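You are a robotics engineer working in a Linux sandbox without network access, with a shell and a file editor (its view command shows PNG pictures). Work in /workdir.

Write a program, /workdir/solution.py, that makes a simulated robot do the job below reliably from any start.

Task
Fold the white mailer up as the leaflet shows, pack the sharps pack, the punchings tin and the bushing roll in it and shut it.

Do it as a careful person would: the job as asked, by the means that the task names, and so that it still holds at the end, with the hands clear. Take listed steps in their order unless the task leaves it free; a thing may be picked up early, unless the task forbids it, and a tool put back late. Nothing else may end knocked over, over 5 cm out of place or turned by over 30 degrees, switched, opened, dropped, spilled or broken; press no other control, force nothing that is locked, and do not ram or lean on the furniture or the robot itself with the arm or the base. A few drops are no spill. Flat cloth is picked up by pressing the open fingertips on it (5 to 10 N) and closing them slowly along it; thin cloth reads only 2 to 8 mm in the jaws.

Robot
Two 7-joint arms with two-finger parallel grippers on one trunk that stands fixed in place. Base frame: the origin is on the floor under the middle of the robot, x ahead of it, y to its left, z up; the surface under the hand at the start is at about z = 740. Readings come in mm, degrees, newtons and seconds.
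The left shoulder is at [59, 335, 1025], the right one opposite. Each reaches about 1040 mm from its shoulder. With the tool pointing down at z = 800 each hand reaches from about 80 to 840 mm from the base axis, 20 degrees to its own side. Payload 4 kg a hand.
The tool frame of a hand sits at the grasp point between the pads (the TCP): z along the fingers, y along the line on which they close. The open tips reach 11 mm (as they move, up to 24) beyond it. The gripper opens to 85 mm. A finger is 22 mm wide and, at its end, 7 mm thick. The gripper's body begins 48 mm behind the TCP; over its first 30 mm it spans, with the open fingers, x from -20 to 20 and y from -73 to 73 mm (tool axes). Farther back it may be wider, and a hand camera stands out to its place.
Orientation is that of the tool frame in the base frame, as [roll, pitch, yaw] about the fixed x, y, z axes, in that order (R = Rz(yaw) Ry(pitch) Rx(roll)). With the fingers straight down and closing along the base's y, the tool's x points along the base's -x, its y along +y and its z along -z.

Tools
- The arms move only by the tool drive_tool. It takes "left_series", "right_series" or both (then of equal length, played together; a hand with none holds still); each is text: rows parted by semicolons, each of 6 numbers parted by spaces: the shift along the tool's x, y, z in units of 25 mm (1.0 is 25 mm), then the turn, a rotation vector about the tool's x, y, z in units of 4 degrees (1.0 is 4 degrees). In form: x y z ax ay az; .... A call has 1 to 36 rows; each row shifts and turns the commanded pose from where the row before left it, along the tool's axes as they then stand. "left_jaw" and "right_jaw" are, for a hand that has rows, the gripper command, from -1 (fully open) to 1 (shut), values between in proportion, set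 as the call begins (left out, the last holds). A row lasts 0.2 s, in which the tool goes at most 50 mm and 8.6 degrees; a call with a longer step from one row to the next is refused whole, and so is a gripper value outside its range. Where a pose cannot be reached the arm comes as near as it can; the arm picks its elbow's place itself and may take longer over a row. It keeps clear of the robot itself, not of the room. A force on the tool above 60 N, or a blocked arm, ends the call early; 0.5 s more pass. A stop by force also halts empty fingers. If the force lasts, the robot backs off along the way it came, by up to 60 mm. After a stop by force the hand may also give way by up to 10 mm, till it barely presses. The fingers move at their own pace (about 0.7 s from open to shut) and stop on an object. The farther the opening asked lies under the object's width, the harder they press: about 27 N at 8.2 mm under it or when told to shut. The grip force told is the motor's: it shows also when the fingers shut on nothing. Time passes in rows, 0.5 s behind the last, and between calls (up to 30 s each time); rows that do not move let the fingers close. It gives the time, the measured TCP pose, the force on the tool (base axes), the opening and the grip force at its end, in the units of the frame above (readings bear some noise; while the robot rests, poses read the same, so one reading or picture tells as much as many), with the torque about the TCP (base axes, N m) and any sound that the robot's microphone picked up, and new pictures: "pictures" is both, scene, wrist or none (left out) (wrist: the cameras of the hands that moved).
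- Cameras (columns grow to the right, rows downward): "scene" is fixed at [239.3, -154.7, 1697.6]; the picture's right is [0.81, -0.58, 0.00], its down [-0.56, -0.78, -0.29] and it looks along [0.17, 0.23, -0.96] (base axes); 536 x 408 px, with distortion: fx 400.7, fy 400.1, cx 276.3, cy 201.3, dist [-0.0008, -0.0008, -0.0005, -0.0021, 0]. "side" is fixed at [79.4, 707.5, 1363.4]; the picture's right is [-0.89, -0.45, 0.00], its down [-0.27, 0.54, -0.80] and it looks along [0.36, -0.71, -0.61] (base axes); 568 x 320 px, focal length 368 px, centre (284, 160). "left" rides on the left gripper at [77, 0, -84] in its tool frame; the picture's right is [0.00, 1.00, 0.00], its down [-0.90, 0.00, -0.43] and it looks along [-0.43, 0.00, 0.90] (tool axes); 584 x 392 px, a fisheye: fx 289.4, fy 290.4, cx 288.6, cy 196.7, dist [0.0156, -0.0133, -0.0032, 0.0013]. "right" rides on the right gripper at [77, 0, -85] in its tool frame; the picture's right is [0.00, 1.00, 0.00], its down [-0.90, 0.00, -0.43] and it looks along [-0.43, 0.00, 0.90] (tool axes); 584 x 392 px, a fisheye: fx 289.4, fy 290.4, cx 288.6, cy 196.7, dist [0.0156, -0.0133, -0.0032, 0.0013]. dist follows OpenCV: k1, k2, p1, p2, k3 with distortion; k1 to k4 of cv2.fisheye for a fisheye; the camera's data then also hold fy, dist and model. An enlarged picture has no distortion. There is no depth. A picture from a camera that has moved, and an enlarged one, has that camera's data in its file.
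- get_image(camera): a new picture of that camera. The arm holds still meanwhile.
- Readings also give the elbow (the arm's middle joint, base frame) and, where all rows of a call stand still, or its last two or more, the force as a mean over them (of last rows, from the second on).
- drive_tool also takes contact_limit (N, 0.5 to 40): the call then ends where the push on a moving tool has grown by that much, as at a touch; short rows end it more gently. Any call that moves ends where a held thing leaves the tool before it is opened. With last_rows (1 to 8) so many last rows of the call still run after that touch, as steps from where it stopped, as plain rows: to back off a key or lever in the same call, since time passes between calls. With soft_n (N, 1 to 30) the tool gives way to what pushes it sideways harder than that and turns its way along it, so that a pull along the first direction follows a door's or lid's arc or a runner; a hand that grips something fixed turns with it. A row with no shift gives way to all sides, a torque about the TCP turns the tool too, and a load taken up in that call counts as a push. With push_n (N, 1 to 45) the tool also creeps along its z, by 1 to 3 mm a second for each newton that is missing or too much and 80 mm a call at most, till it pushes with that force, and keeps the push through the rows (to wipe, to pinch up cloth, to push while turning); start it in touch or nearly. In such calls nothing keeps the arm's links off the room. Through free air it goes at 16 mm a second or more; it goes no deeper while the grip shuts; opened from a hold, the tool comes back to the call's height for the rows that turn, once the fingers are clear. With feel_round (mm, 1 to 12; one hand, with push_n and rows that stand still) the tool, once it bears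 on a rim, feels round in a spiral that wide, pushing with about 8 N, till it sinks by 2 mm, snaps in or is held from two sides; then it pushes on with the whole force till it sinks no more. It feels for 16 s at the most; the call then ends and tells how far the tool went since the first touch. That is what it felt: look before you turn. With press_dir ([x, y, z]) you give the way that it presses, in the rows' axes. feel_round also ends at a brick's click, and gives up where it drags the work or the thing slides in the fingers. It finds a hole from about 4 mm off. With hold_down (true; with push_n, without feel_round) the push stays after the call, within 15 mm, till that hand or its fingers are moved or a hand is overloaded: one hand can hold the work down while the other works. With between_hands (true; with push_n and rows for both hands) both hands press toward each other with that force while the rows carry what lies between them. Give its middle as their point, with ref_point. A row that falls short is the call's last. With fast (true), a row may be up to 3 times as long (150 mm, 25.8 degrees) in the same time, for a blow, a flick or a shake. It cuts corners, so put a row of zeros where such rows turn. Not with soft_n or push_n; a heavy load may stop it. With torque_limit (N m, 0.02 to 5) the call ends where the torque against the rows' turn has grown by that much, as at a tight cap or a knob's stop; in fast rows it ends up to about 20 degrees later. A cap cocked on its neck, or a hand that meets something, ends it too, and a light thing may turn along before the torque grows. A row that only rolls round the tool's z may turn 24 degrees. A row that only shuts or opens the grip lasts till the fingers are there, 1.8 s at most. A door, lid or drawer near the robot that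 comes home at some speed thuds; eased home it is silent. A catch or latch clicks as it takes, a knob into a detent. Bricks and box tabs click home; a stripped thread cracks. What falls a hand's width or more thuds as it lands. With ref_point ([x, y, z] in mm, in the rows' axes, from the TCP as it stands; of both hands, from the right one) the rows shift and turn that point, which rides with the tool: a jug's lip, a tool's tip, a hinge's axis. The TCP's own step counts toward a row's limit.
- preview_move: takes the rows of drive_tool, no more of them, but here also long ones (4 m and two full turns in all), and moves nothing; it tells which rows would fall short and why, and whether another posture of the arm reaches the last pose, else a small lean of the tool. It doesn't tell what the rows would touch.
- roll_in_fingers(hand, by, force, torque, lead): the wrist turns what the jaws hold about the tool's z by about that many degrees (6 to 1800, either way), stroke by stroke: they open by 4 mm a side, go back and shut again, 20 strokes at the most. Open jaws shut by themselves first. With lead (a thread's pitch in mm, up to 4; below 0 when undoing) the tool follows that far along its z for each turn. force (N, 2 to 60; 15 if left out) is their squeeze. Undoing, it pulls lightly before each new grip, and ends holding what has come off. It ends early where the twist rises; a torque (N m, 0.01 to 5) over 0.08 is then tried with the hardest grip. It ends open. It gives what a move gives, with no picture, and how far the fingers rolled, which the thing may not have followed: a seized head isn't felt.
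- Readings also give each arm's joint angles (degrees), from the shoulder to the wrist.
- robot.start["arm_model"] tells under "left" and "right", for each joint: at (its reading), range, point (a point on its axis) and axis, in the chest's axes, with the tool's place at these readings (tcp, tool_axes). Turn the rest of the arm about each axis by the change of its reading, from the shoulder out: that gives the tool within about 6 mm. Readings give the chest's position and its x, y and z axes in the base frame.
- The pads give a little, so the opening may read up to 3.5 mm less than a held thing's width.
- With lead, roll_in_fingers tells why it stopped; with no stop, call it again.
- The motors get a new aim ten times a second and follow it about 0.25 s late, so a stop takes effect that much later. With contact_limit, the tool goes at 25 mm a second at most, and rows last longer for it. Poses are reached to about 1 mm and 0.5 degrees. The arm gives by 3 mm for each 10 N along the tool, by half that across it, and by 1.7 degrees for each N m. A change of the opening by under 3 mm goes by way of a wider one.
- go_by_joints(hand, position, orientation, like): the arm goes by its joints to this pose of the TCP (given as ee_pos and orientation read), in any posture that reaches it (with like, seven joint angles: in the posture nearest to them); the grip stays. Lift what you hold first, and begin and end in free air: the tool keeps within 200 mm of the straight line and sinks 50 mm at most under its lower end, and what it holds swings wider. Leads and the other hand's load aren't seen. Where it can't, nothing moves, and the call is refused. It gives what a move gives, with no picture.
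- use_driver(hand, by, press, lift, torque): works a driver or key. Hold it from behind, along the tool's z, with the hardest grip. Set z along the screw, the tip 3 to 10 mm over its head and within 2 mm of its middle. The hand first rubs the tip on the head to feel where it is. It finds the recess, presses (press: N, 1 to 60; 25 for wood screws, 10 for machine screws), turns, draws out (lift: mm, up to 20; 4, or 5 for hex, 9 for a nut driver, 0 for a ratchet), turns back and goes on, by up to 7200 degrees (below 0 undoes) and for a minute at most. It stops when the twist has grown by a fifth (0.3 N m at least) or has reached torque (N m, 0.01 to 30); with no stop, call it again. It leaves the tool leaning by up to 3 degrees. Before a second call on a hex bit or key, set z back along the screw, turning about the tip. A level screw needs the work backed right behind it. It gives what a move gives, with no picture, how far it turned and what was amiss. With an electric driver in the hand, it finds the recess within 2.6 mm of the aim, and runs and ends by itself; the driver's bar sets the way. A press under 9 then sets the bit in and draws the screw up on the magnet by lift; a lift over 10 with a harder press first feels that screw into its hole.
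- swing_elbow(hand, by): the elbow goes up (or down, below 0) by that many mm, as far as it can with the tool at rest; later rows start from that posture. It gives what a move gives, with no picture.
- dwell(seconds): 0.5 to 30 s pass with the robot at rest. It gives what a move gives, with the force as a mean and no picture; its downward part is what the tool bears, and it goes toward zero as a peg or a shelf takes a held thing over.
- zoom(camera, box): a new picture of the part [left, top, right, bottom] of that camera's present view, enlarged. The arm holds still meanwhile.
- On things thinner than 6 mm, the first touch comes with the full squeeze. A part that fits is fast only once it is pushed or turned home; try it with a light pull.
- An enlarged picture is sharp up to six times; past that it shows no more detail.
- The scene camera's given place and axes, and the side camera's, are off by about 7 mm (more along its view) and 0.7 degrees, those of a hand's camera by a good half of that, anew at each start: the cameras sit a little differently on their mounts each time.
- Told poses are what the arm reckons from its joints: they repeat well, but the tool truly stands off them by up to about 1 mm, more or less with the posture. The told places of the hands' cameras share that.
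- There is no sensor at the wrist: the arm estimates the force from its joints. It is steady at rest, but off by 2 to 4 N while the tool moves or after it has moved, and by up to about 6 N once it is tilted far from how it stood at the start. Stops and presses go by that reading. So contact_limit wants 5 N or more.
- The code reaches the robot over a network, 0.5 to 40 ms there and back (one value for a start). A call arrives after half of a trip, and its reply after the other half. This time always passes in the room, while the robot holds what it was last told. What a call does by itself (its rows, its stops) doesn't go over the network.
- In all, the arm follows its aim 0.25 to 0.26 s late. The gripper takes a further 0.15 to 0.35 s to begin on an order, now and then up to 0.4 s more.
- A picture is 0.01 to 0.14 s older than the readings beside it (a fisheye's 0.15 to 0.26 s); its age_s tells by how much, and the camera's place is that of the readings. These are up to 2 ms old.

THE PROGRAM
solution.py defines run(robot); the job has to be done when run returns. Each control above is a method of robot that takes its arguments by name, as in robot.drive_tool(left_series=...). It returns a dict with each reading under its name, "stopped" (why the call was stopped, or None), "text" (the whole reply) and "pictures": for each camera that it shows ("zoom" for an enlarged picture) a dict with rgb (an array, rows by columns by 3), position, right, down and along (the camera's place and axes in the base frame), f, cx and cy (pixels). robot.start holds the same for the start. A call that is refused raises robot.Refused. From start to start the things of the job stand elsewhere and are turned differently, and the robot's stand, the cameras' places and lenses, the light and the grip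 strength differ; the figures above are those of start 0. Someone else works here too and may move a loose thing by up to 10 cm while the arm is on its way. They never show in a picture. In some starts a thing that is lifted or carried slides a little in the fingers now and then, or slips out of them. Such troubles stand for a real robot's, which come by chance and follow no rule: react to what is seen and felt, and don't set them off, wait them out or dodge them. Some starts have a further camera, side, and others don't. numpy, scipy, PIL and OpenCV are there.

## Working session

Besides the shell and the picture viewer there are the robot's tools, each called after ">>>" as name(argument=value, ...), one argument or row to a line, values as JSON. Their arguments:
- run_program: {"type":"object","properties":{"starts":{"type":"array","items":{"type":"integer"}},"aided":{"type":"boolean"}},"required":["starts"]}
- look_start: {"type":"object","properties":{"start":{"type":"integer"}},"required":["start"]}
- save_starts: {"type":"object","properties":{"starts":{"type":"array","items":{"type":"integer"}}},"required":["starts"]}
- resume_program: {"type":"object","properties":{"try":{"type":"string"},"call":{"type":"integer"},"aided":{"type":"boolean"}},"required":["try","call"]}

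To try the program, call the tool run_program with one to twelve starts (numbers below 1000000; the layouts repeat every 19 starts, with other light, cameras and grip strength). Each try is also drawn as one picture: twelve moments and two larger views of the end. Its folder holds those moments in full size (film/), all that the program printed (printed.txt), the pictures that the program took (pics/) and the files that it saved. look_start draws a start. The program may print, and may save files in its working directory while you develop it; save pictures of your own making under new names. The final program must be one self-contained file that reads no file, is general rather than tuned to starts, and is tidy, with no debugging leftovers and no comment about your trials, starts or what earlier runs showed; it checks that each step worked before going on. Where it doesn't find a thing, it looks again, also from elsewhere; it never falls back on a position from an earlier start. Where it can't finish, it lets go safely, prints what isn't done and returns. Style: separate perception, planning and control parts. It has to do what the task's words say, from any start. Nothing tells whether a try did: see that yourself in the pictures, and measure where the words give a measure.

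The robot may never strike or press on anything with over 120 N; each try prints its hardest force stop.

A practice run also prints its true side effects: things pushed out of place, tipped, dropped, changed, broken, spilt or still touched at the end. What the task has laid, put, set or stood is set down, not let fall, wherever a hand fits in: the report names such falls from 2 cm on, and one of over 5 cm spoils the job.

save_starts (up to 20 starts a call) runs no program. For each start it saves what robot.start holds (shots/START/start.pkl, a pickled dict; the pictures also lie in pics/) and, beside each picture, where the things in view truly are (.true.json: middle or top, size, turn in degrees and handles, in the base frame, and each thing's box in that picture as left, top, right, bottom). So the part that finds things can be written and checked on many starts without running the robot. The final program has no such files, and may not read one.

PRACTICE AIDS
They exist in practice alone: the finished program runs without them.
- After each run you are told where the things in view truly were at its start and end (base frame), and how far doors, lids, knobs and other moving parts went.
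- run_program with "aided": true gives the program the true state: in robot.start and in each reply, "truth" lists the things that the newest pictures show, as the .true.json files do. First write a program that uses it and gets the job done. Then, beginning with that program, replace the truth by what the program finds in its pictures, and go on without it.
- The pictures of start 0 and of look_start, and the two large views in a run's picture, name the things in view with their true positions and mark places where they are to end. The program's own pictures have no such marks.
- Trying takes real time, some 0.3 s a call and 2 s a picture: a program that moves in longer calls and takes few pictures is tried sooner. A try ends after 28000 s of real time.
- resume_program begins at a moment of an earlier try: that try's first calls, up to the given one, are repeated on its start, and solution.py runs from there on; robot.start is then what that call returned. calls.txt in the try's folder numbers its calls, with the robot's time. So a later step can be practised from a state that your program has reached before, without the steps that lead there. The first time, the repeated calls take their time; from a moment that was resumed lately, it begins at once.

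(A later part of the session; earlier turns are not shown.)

View /workdir/dev/v.png

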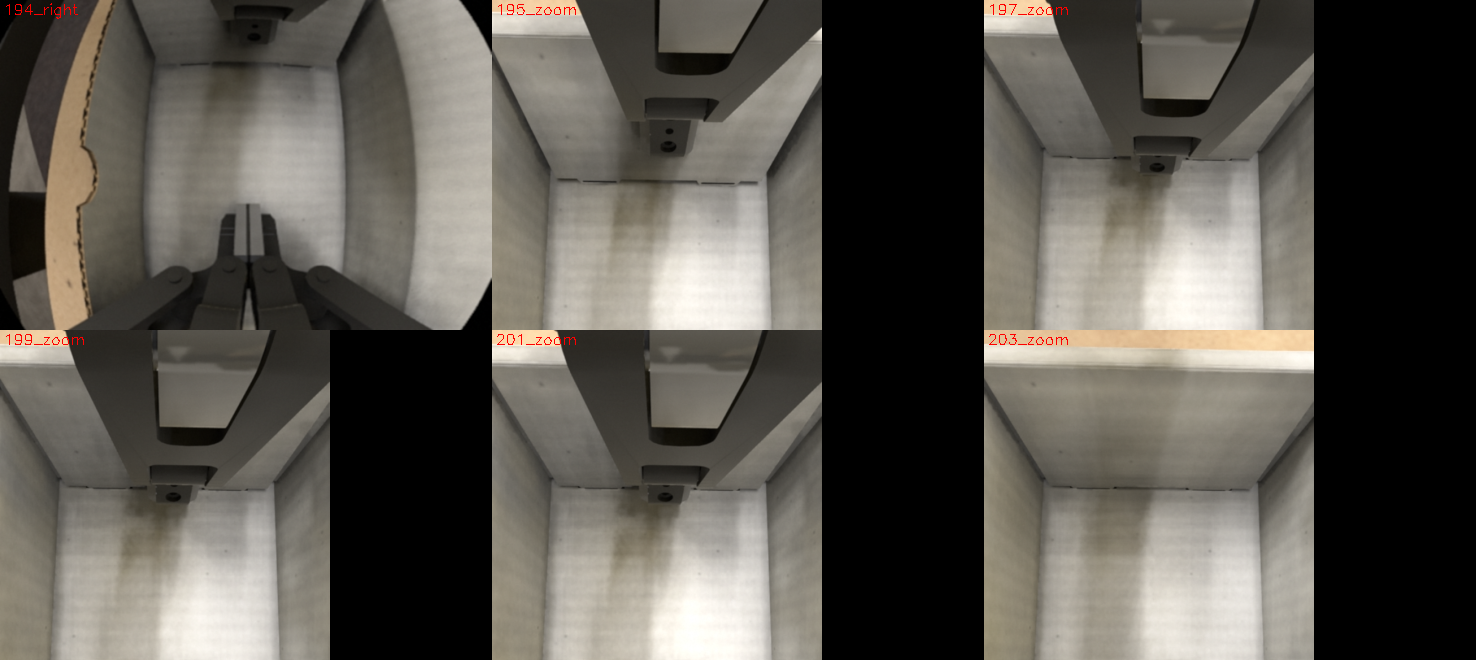

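```bash
cd /workdir; ls; ls dev runs | head -80
```

```text
dev
pics
runs
shots
solution.py
start0
dev:
blank.png
cmd_back.pkl
cmd_earsL.pkl
cmd_earsR.pkl
cmd_front.pkl
cmd_home.pkl
cmd_liftL.pkl
cmd_rollL.pkl
cmd_wing.pkl
e1.py
geo.py
last.sh
leaf.png
lib0.py
m0.png
m1.png
mock.py
mont.py
ortho.py
real.py
sim.py
snap_back.pkl
snap_earsL.pkl
snap_earsR.pkl
snap_front.pkl
snap_home.pkl
snap_liftL.pkl
snap_rollL.pkl
snap_wing.pkl
st.py
v.png

runs:
002_start0
003_start0
004_start10
005_start10
006_start10
007_start10
008_start10
009_start10
010_start10
011_start10
012_start1
012_start4
012_start7
013_start1
014_start1
015_start1
016_start1
017_start1
018_start1
019_start1
020_start1
021_start1
022_start1
023_start1
024_start1
025_start1
026_start1
```

```bash
cd /workdir/dev; cat lib0.py; cat st.py; cat real.py; cat last.sh; cat geo.py
```

```text
import numpy as np, cv2, json, pickle
from scipy.spatial.transform import Rotation as Rot
np.set_printoptions(precision=1, suppress=True, linewidth=200)
def rpy(a): return Rot.from_euler('xyz', a, degrees=True).as_matrix()
def rv(v): return Rot.from_rotvec(np.radians(v)).as_matrix()
def rlog(R): return np.degrees(Rot.from_matrix(R).as_rotvec())
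def Rx(a): return rv([a,0,0])
def Ry(a): return rv([0,a,0])
def Rz(a): return rv([0,0,a])
def V(*a): return np.array(a, float)
DOWN = rpy([180, 0, 180])
LOG = open('log.txt', 'w')
def log(*a): print(*a, file=LOG, flush=True)
def cam(az):
    """tool down, camera (tool x) toward azimuth az"""
    return Rz(az) @ np.diag([1., -1, -1])
TIP = V(0, 0, 24)
SH = {'front wall':'F','back wall':'B','lid':'lid','tuck flap':'tuck','left front ear':'LFe','left back ear':'LBe','right front ear':'RFe','right back ear':'RBe',
 'left outer wall':'Lo','left wall top':'Lt','left inner wall':'Li','right outer wall':'Ro','right wall top':'Rt','right inner wall':'Ri','left lid wing':'Lw','right lid wing':'Rw'}
class Bot:
    def __init__(s, robot):
        s.r = robot; s.last = robot.start; s.T = {}; s.n = 0
        s.cmd = {h: s.pose(h) for h in ('left', 'right')}
        s.note(s.last); s.O = np.zeros(3); s.M = np.eye(3)
    def note(s, r):
        for t in r.get('truth', []): s.T[t['name']] = t
    sg = 1
    def frame(s, sg=None):
        s.sg = sg or s.sg; s.A, s.H = ('right','left')[::s.sg]
        m = s.T['white mailer']; s.O = V(m['centre'][0], m['centre'][1], 740); s.M = Rz(m['yaw'])@np.diag([s.sg,1,1])
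    def pose(s, h):
        return np.array(s.last[h+'_ee_pos'], float), rpy(s.last[h+'_orientation'])
    def W(s, p, R, ref=TIP):
        R = s.M @ R
        return s.O + s.M @ np.array(p, float) - R @ ref, R@np.diag([1,s.sg,1])
    def tip(s, h, ref=TIP):
        p, R = s.pose(h); return s.M.T @ (p + R @ ref - s.O)
    def sync(s, h): s.cmd[h] = s.pose(h)
    def move(s, step=40, turn=8, **kw):
        kw = {{'w':s.A,'h':s.H,'wj':s.A+'_jaw','hj':s.H+'_jaw'}.get(k,k): (float(np.clip(1-v/42.5,-1,1)) if k in ('wj','hj') else v) for k,v in kw.items()}
        goals = {h: kw.pop(h) for h in ('left', 'right') if h in kw}
        goals = {h: [s.cmd[h]] + (g if isinstance(g, list) else [g]) for h, g in goals.items()}
        K = max(len(g) for g in goals.values()); path = {h: [s.cmd[h]] for h in goals}
        for g in goals.values(): g += [g[-1]] * (K - len(g))
        for k in range(1, K):
            n = max(max(1, int(np.ceil(np.linalg.norm(g[k][0]-g[k-1][0])/step)), int(np.ceil(np.linalg.norm(rlog(g[k-1][1].T@g[k][1]))/turn))) for g in goals.values())
            for h, g in goals.items():
                (p0, R0), (p, R) = g[k-1], g[k]; w = rlog(R0.T@R)
                path[h] += [(p0 + (p-p0)*i/n, R0@rv(w*i/n)) for i in range(1, n+1)]
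        N = len(next(iter(path.values()))) - 1
        a = 0
        while a < N:
            e = min(N, a+36); k2 = dict(kw); keep = dict(s.cmd)
            for h, P in path.items():
                Q = [s.cmd[h]]+P[a+1:e+1]
                k2[h+'_series'] = ';'.join(' '.join('%.5f' % x for x in [*(Q[i][1].T@(Q[i+1][0]-Q[i][0])/25), *(rlog(Q[i][1].T@Q[i+1][1])/4)]) for i in range(len(Q)-1))
                s.cmd[h] = P[e]
            s.last = s.r.drive_tool(**k2); s.note(s.last); s.n += 1
            extra = [l for l in s.last['text'].split('\n') if not l.startswith(('time_s','left_','right_','chest','left joints','right joints'))]
            if extra: log('   !!', extra)
            if 'out of reach' in s.last['text']: raise SystemExit
            if s.last['stopped']:
                for h in ('left','right'): s.sync(h)
                if 'held thing' not in s.last['stopped']: log('STOP',s.last['stopped']); raise SystemExit
                e = a+int(s.last['stopped'].split('row ')[1].split()[0])
                s.move(**{h: path[h][e] if h in path else keep[h] for h in ('left','right')}, step=8)
            a = e
        return s.last
    def show(s, tag='', hands=('left','right')):
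        log(s.n, tag, *['%s %s F%s w%.1f' % (h[0], s.tip(h), s.M.T@s.last[h+'_contact_force'], s.last[h+'_width']) for h in hands])
    def zoom(s, camera, p=(0,30,30), r=200):
        c = s.cams[camera]; d = s.O + s.M@np.array(p,float) - c['position']; z = d@c['along']
        x, y, k = c['cx']+c['f']*(d@c['right'])/z, c['cy']+c['f']*(d@c['down'])/z, c['f']*r/z
        H, W = c['rgb'].shape[:2]; s.n += 1
        return s.r.zoom(camera=camera, box=[int(max(0,x-k)), int(max(0,y-k*H/W)), int(min(W,x+k)), int(min(H,y+k*H/W))])
    def state(s, tag='', cams=('side',), p=(0,30,30), r=200):
        if type(s.r).__name__ == 'Mock':
            s.r.snap(tag); z = s.r.reply(); s.note(z); m = s.T['white mailer']
            log(s.n, '#', tag, 't%.0f' % z['time_s'], m['centre'], m['yaw'], m['tilt'], ' '.join('%s=%.0f' % (v, s.T['white mailer '+k]['now']) for k, v in SH.items() if abs(s.T['white mailer '+k]['now'])>1.5)); return
        if not hasattr(s, 'cams'):
            s.cams = dict(s.r.start.get('pictures') or {})
            for c in ('scene','side'):
                if c not in s.cams: s.cams[c] = s.r.get_image(camera=c)['pictures'][c]; s.n += 1
        T = {}; p = V(*p)*[s.sg*s.sg,1,1]
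        for c in cams:
            if c in ('left','right'): z = s.r.get_image(camera=c); s.n += 1
            else: z = s.zoom(c, p, r)
            s.note(z); T.update({t['name']: t for t in z.get('truth', [])})
        m = T.get('white mailer', {})
        old = s.__dict__.setdefault('old', {}); new = {v: round(T['white mailer '+k]['now']) for k, v in SH.items() if 'white mailer '+k in T}; new['P'] = (m.get('centre'), m.get('yaw'), m.get('tilt'))
        log('   #', tag, ' '.join('%s=%s' % kv for kv in new.items() if old.get(kv[0], 0) != kv[1])); old.update(new)
def cs(a): return np.cos(np.radians(a)), np.sin(np.radians(a))
def U(az): return V(*cs(az), 0)
def lean(phi, toward, az):
    """camera toward az, wrist leaning phi degrees toward azimuth `toward`"""
    return rv(phi*U(toward+90)) @ cam(az)
def low(R):
    """tool point of the lowest part of the closed tips"""
    z = R[2]; return V(-11*np.clip(z[0]*20,-1,1), -7*np.clip(z[1]*20,-1,1), 24)
def force(b,h): return b.M.T@b.last[h+'_contact_force']
def shift(b,h,d): return b.cmd[h][0]+b.M@np.array(d,float), b.cmd[h][1]
def hold(b, h, x, y, R, f=36, pre=(0,0), z=70):
    b.move(**{h:[b.W([x,y,z],R,low(R)), b.W([x,y,7],R,low(R))], h+'_jaw':1}); F0=force(b,h); b.cmd[h+'0']=b.cmd[h]
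    b.move(**{h:shift(b,h,[0,0,-4.2-f/2.6])}, step=6)
    for i in range(3):
        e=force(b,h)-F0-V(-pre[0],-pre[1],f)
        if np.abs(e/[1.5,1.5,4]).max()<1: break
        b.move(**{h:shift(b,h,e/[1.5,1.5,2.6])}, step=6)
    b.show('hold',[h])
def release(b,h,z=70):
    b.move(**{h:b.cmd[h+'0']},step=8); b.move(**{h:shift(b,h,[0,0,z])})
def edge_lift(b, h, hinge, out, L, top, R, ref, pre=11):
    u = U(out); P = lambda r,z: b.W(V(*hinge,0)+u*r+V(0,0,z), R, ref)
    b.move(**{h:[P(L+7,40),P(L+7,8)], h+'_jaw':1})
    b.move(**{h:[P(L+6,-.3),P(L,-.7),P(L-pre,-1.8)]}, step=6); b.show('push',[h])
    b.move(**{h:[P((L-pre)*cs(a)[0],(L-pre/3)*cs(a)[1]) for a in range(4,top+1,4)]}); b.show('lifted',[h])
    b.move(**{h:[P(L+5,L*cs(top)[1]-3)]}, step=15)
def about(pt, R, pose):
    pt = np.array(pt, float); return pt + R@(pose[0]-pt), R@pose[1]
def home(b):
    if type(b.r).__name__ != 'Mock':
        for h, s in (('left',1),('right',-1)):
            p, R = V(b.O[0], b.O[1]+s*190, 950), Rz(-90)@cam(90-90*s)
            b.last = b.r.go_by_joints(hand=h, position=list(p), orientation=list(Rot.from_matrix(R).as_euler('xyz', degrees=True)), like=[-10,30,-40,85,18,72,55]); b.sync(h); log(b.last[h+'_joint angles'])
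def front(b):
    W=b.W; RL=lean(30,120,90); RR=lean(0,0,270); E=V(-11,0,24); X=25
    b.move(left=W([-60,40,120],lean(20,120,60)),right=W([120,-100,120],cam(240)),left_jaw=1,right_jaw=1)
    hold(b,'left',0,15,RL,pre=(0,-4))
    P=lambda y,z,R=RR: W([X,y,z],R,E)
    b.move(right=P(-124,40)); b.state('f',('right',)); b.frame()
    edge_lift(b,'right',(X,-59),-90,57.8,64,RR,E); b.state('lift',('right',)); b.frame()
    b.move(right=[P(-121,14)],step=15)
    Q=lambda a,r=47: P(-59-r*cs(a)[0]-1.4*cs(a)[1],1.4+r*cs(a)[1]-1.4*cs(a)[0])
    b.move(right=[P(-59-53*cs(a)[0],58*cs(a)[1]-11) for a in range(27,91,9)]+[Q(a) for a in range(99,160,7)]); b.r.dwell(seconds=8); b.show('over'); b.state('over',('side','right'))
    b.move(right=[Q(a) for a in (120,100,80,70)]+[P(-100,70)]); b.state('off',('side','right'))
def rev(b):
    W=b.W; RR=cam(270); E=V(11,0,24); X=45
    Q=lambda a,r=50: W([X,-59-r*cs(a)[0]+1.4*cs(a)[1],1.4+r*cs(a)[1]+1.4*cs(a)[0]],RR,E)
    b.move(right=[Q(95,70),Q(95)])
    for a in (70,60,50,35,15):
        b.move(right=[Q(t) for t in range(90,a-1,-5)]); b.show('rev',['right']); b.state('rev',('right',))
        b.move(right=[Q(t) for t in range(a,96,10)]); b.state('rest',('right',))
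def wing(b):
    W=b.W; RL=lean(30,120,90)
    release(b,'left'); b.move(left=[W([-35,150,70],lean(25,180,90))],right=[W([140,-60,120],cam(240)),W([160,188,80],cam(180))])
    hold(b,'left',-25,185,lean(25,180,90),pre=(4,0))
    b.state('held',('right',)); b.frame()
    edge_lift(b,'right',(82.2,188),0,47.8,76,cam(180),V(11,0,24),pre=10); b.state('wing',('right',))
def wing_pose(w, back=0, lid=0, off=0, beta=10):
    u = U(beta); R = np.column_stack([U(beta+90), V(0,0,-1), -u])
    P = (V(100,172,1.4)+u*off, R)
    P = about((82.2,0,1.4), Ry(-w), P); P = about((0,117,1.4), Rx(lid), P)
    return about((0,59,1.4), Rx(back), P)
def back(b):
    b.frame(); W=b.W
    RL=lean(17,-90,-85)
    release(b,'left'); b.move(left=[W([-60,80,90],cam(0)),W([-20,-24,80],RL)],right=W([190,220,90],cam(180)))
    hold(b,'left',-10,-32,RL)
    b.move(right=W(*wing_pose(48,off=45)),right_jaw=0.25); b.state('before',('right',)); b.frame()
    b.move(right=W(*wing_pose(48,off=4)),step=15); b.show('in',['right'])
    b.move(right=[b.cmd['right']]*3,right_jaw=1); b.show('pinch',['right']); b.state('pinch',p=(80,170,30),r=120)
    K=lambda t: W(*wing_pose(np.interp(t,[0,20,90],[48,45,0]),t,np.interp(t,[90,156],[0,-64]),4))
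    b.move(right=[K(t) for t in range(6,91,6)]); b.show('90'); b.state('90',('side','right'),p=(30,50,80))
    b.move(right=[K(t) for t in range(96,157,5)]); b.r.dwell(seconds=8); b.show('146'); b.state('146',('side','right'),p=(30,50,80))
    b.move(right=[W(*wing_pose(0,t,np.interp(t,[90,138],[-32,-50]),4)) for t in range(138,89,-8)])
    b.move(right=[b.cmd['right']]*2,right_jaw=0.25); b.move(right=W(*wing_pose(0,90,-32,60))); b.state('off',('side','right'),p=(30,50,80))
def ear(b, t, top=157):
    """t=-1 front, +1 back"""
    W=b.W; R=lean(66 if t>0 else 15,0,180); w=34; z=18 if t>0 else 22
    def P(x,y,w=w,dz=0):   # leading corner of the inner finger's pad; y measured inward from the wall
        lead=V(11,0,24-drop(w)) if t<0 else V(11,0,24-drop(w))
        return W([90+x,t*(59-y+w/2),z+dz+22*abs(R[2,0])],R,lead)
    arc=lambda a,r: P(r*cs(a)[0]+1.4*cs(a)[1], r*cs(a)[1]-(9 if a<80 else 0))
    if t>0: b.move(w=[P(110,-48,dz=70),P(70,-48,dz=10),P(36,-48)],wj=w)
    else: b.move(w=[P(38,-46,dz=60),P(38,-46)],wj=w)
    b.move(w=[arc(a,r) for a,r in ((-15,39),(10,38),(35,37),(55,36),(75,35),(90,27))]+[P(-10,28),P(-30,30)],step=12); b.show('swept'); b.state('swept',(b.A,))
    y=30*np.tan(np.radians(180-top))+1.5; w2=y+1.4
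    b.move(w=[P(-30,y,w2)]); b.move(w=[P(-30,y,w2)]*2,wj=w2); b.r.dwell(seconds=4); b.show('pinch'); b.state('pinch',(b.A,))
    b.move(w=[P(-30,y,w2)]*2,wj=w); b.move(w=[P(-28,32),P(-10,33),P(0,33),P(25,33),P(80,30,dz=60)],step=15); b.state('ear',(b.A,))
def drop(w): return 57.2-np.sqrt(57.5**2-(w/2-5.7)**2)
def side_hold(b,pre=(0,0)):
    RL=lean(30,180,0); b.move(h=b.W([-50,-5,110],RL),hj=0); hold(b,b.H,-25,0,RL,pre=pre)
def earsR(b):
    b.frame(1); release(b,'left',90); side_hold(b); b.state('held',('side',)); b.frame()
    ear(b,1); b.move(w=b.W([190,-40,110],lean(30,0,180))); ear(b,-1)
def swap(b,sg):
    release(b,b.H,100); b.frame(sg); b.move(w=b.W([190,-40,110],lean(30,0,180))); side_hold(b); b.state('held',(b.A,)); b.frame()
def earsL(b):
    b.frame(1); swap(b,-1); ear(b,-1); ear(b,1)
def FA(b,p,tilt,w,out=0,x=0):
    R=lean(tilt,0,AZ); s=-np.sign(R[0,1]); return b.W(p,R,V(x,s*(w/2+out),24-drop(w)))
def lift(b):
    P=lambda x,y,z: FA(b,[x,y,z],0,0,7,-11); h=b.A
    b.move(w=[b.W([200,-20,100],lean(20,0,220)),P(160,-64,50),P(160,-64,8)],wj=0); b.show('free',[h])
    b.move(w=[P(160,-62,-.3),P(158,-53,-.5)],step=6); b.show('side',[h])
    b.move(w=[P(151,-53,-.7),P(145,-53,-1.8)],step=6); b.show('push',[h]); b.state('push',(h,))
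    for A in ((4,8),(12,16),(20,24,28),(32,36,40,44,48)):
        b.move(w=[P(93.2+52*cs(a)[0],-53,55*cs(a)[1]) for a in A]); b.show('lift',[h]); b.state('lift',(h,))
    b.move(w=[P(140,-62,36),P(150,-85,40)],step=12); b.state('rest',(h,))
def chain(o,phi,r,n=0):
    """point r along the inner wall, n off its outer face's side"""
    d=lambda a: V(cs(a)[0],0,cs(a)[1])
    return V(93.2,0,1.4)+58*d(o)+6.9*d(o+phi/2)+r*d(o+phi)+n*d(o+phi-90)
AZ=270
def roll(b):
    W=b.W; w=52
    A=lambda *a: FA(b,*a)
    b.move(w=[A([215,-80,45],30,0,7),A([222,0,35],45,0,7),A([212,0,20],45,0,7)])
    b.move(w=[A(chain(o,0,54.3)-[9,0,14],45,0,7) for o in (18,26,34,42,50,58,66)],step=15); b.show('under',[b.A]); b.state('under',(b.A,))
    b.move(w=[A(chain(o,0,35,1.4),40,0,7) for o in (60,45)]+[A(chain(35,0,30,1.4),30,w,7)]); b.move(w=[b.cmd[b.A]]*3,wj=w)
    K=[(45,0,30),(60,0,30),(75,0,30),(90,0,30),(90,15,30),(90,30,30),(90,45,30)]
    b.move(w=[A(chain(o,p,26,1.4),t,w,7) for o,p,t in K],step=15); b.show('up'); b.state('up',(b.A,))
    b.move(w=[A(chain(90,p,r,1.4),30,w,7) for p,r in ((55,30),(65,35),(72,40))],step=15); b.show('up'); b.state('up',(b.A,))
    b.move(w=[A(chain(90,p,35,1.4),t,w) for p,t in ((82,28),(92,28),(100,24))],step=15); b.show('flat'); b.state('flat',(b.A,'side'))
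    for p,t in ((112,16),(124,8),(136,2),(148,0),(160,0),(172,0)):
        c=chain(90,p,36,1.4); w=(94.6-c[0])/cs(t)[0]
        b.move(w=[A(c,t,w)]*2,wj=w); b.show('r%d'%p,[b.A]); b.state('',(b.A,))
    b.move(w=[A([84.9,0,23],0,9.7)]*3,wj=0); b.show('shut'); b.state('shut',(b.A,))
    for z in (20,): b.move(w=[A([84.9,0,z],0,9.7)]); b.show('down'); b.state('down',(b.A,))
    b.move(w=[b.cmd[b.A]]*3,wj=30); b.move(w=shift(b,b.A,[0,0,80])); b.state('off',(b.A,'side'))
def liftL(b): b.frame(-1); lift(b)
def rollL(b): b.frame(-1); roll(b)
def liftR(b): b.frame(-1); b.move(w=b.W([150,-20,130],lean(20,0,200))); swap(b,1); lift(b)
def rollR(b): b.frame(1); roll(b)
STAGES=['home','front','wing','back','earsR','earsL','liftL','rollL','liftR','rollR']
# usage: real.py [from=RUNDIR] stage...   builds solution.py
import sys,pickle,glob
a=sys.argv[1:]; src=open('/workdir/dev/lib0.py').read()+open('/workdir/dev/st.py').read(); fn=None
if a[0].startswith('from='):
    d,st=a.pop(0)[5:].split(':'); fn=glob.glob(f'/workdir/runs/{d}*/{st}.pkl')[0]; print('resume',fn.split('/')[3],'call',pickle.load(open(fn,'rb'))['n'])
src+=f'''
class Count:
    def __init__(s, r): s._r=r; s.n=0; s.start=r.start; s.Refused=r.Refused
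    def __getattr__(s, k):
        def f(**kw): s.n+=1; return getattr(s._r,k)(**kw)
        return f
def run(robot):
    c=Count(robot); b=Bot(c)
    if {fn!r}:
        z=pickle.load(open({fn!r},'rb')); c.n=z['n']; b.cmd=z['cmd']; b.T=z['T']; b.cams=z['cams']; b.last=z['last']
    else: b.cams=dict(robot.start['pictures'])
    b.frame()
    for st in {a!r}:
        try: globals()[st](b)
        except SystemExit: log(b.last['left_joint angles'],b.last['right_joint angles']); return
        log('==',st,c.n,'t',b.last['time_s'],[np.round(b.last[h+'_joint angles']).astype(int).tolist() for h in ('left','right')])
        pickle.dump(dict(n=c.n,cmd=b.cmd,T=b.T,cams=b.cams,last=b.last),open(st+'.pkl','wb'))
'''
open('/workdir/solution.py','w').write(src)
R=$(ls -d /workdir/runs/* | tail -1); echo $R; cat $R/log.txt; cat $R/printed.txt | tail -20
import numpy as np
def _sym(half): return half + [(-x, y) for x, y in half[::-1]]
def _ysym(half): return half + [(x, -y) for x, y in half[::-1]]
PAN = {  # name: parent, hinge point, axis, outline
 'floor': (None, (0,0), (1,0), _sym([(93.2,-59),(93.2,59)])),
 'front wall': ('floor', (0,-59), (-1,0), _sym([(90,-116.8),(90,-59)])),
 'back wall': ('floor', (0,59), (1,0), _sym([(90,59),(90,117)])),
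 'lid': ('back wall', (0,117), (1,0), _sym([(82.2,117),(82.2,231.7)])),
 'tuck flap': ('lid', (0,231.7), (1,0), _sym([(77,231.7),(77,261),(75.3,269.3),(70.6,276.4),(63.5,281.1),(55,282.8)])),
}
for n, s in (('right', 1), ('left', -1)):
    m = lambda P, t=1: [(s*x, t*y) for x, y in P]
    ear = [(90,62.4),(140.3,62.4),(144,66),(144,99.1),(119,112.6),(90,114.7)]
    PAN[n+' front ear'] = ('front wall', (s*90,0), (0,-s), m(ear,-1))
    PAN[n+' back ear'] = ('back wall', (s*90,0), (0,-s), m(ear))
    PAN[n+' lid wing'] = ('lid', (s*82.2,0), (0,-s), m([(82.2,119.6),(89,120.8),(97.5,125.1),(106,133.1),(116.5,147.1),(130,167.9),(130,207.1),(82.2,224.3)]))
    PAN[n+' outer wall'] = ('floor', (s*93.2,0), (0,-s), m(_ysym([(93.2,59),(96.7,60.4),(151.2,60.4)])))
    PAN[n+' wall top'] = (n+' outer wall', (s*151.2,0), (0,-s), m(_ysym([(151.2,56.1),(158.1,56)])))
    PAN[n+' inner wall'] = (n+' wall top', (s*158.1,0), (0,-s), m(_ysym([(158.1,56),(212.4,52.9)])))
```

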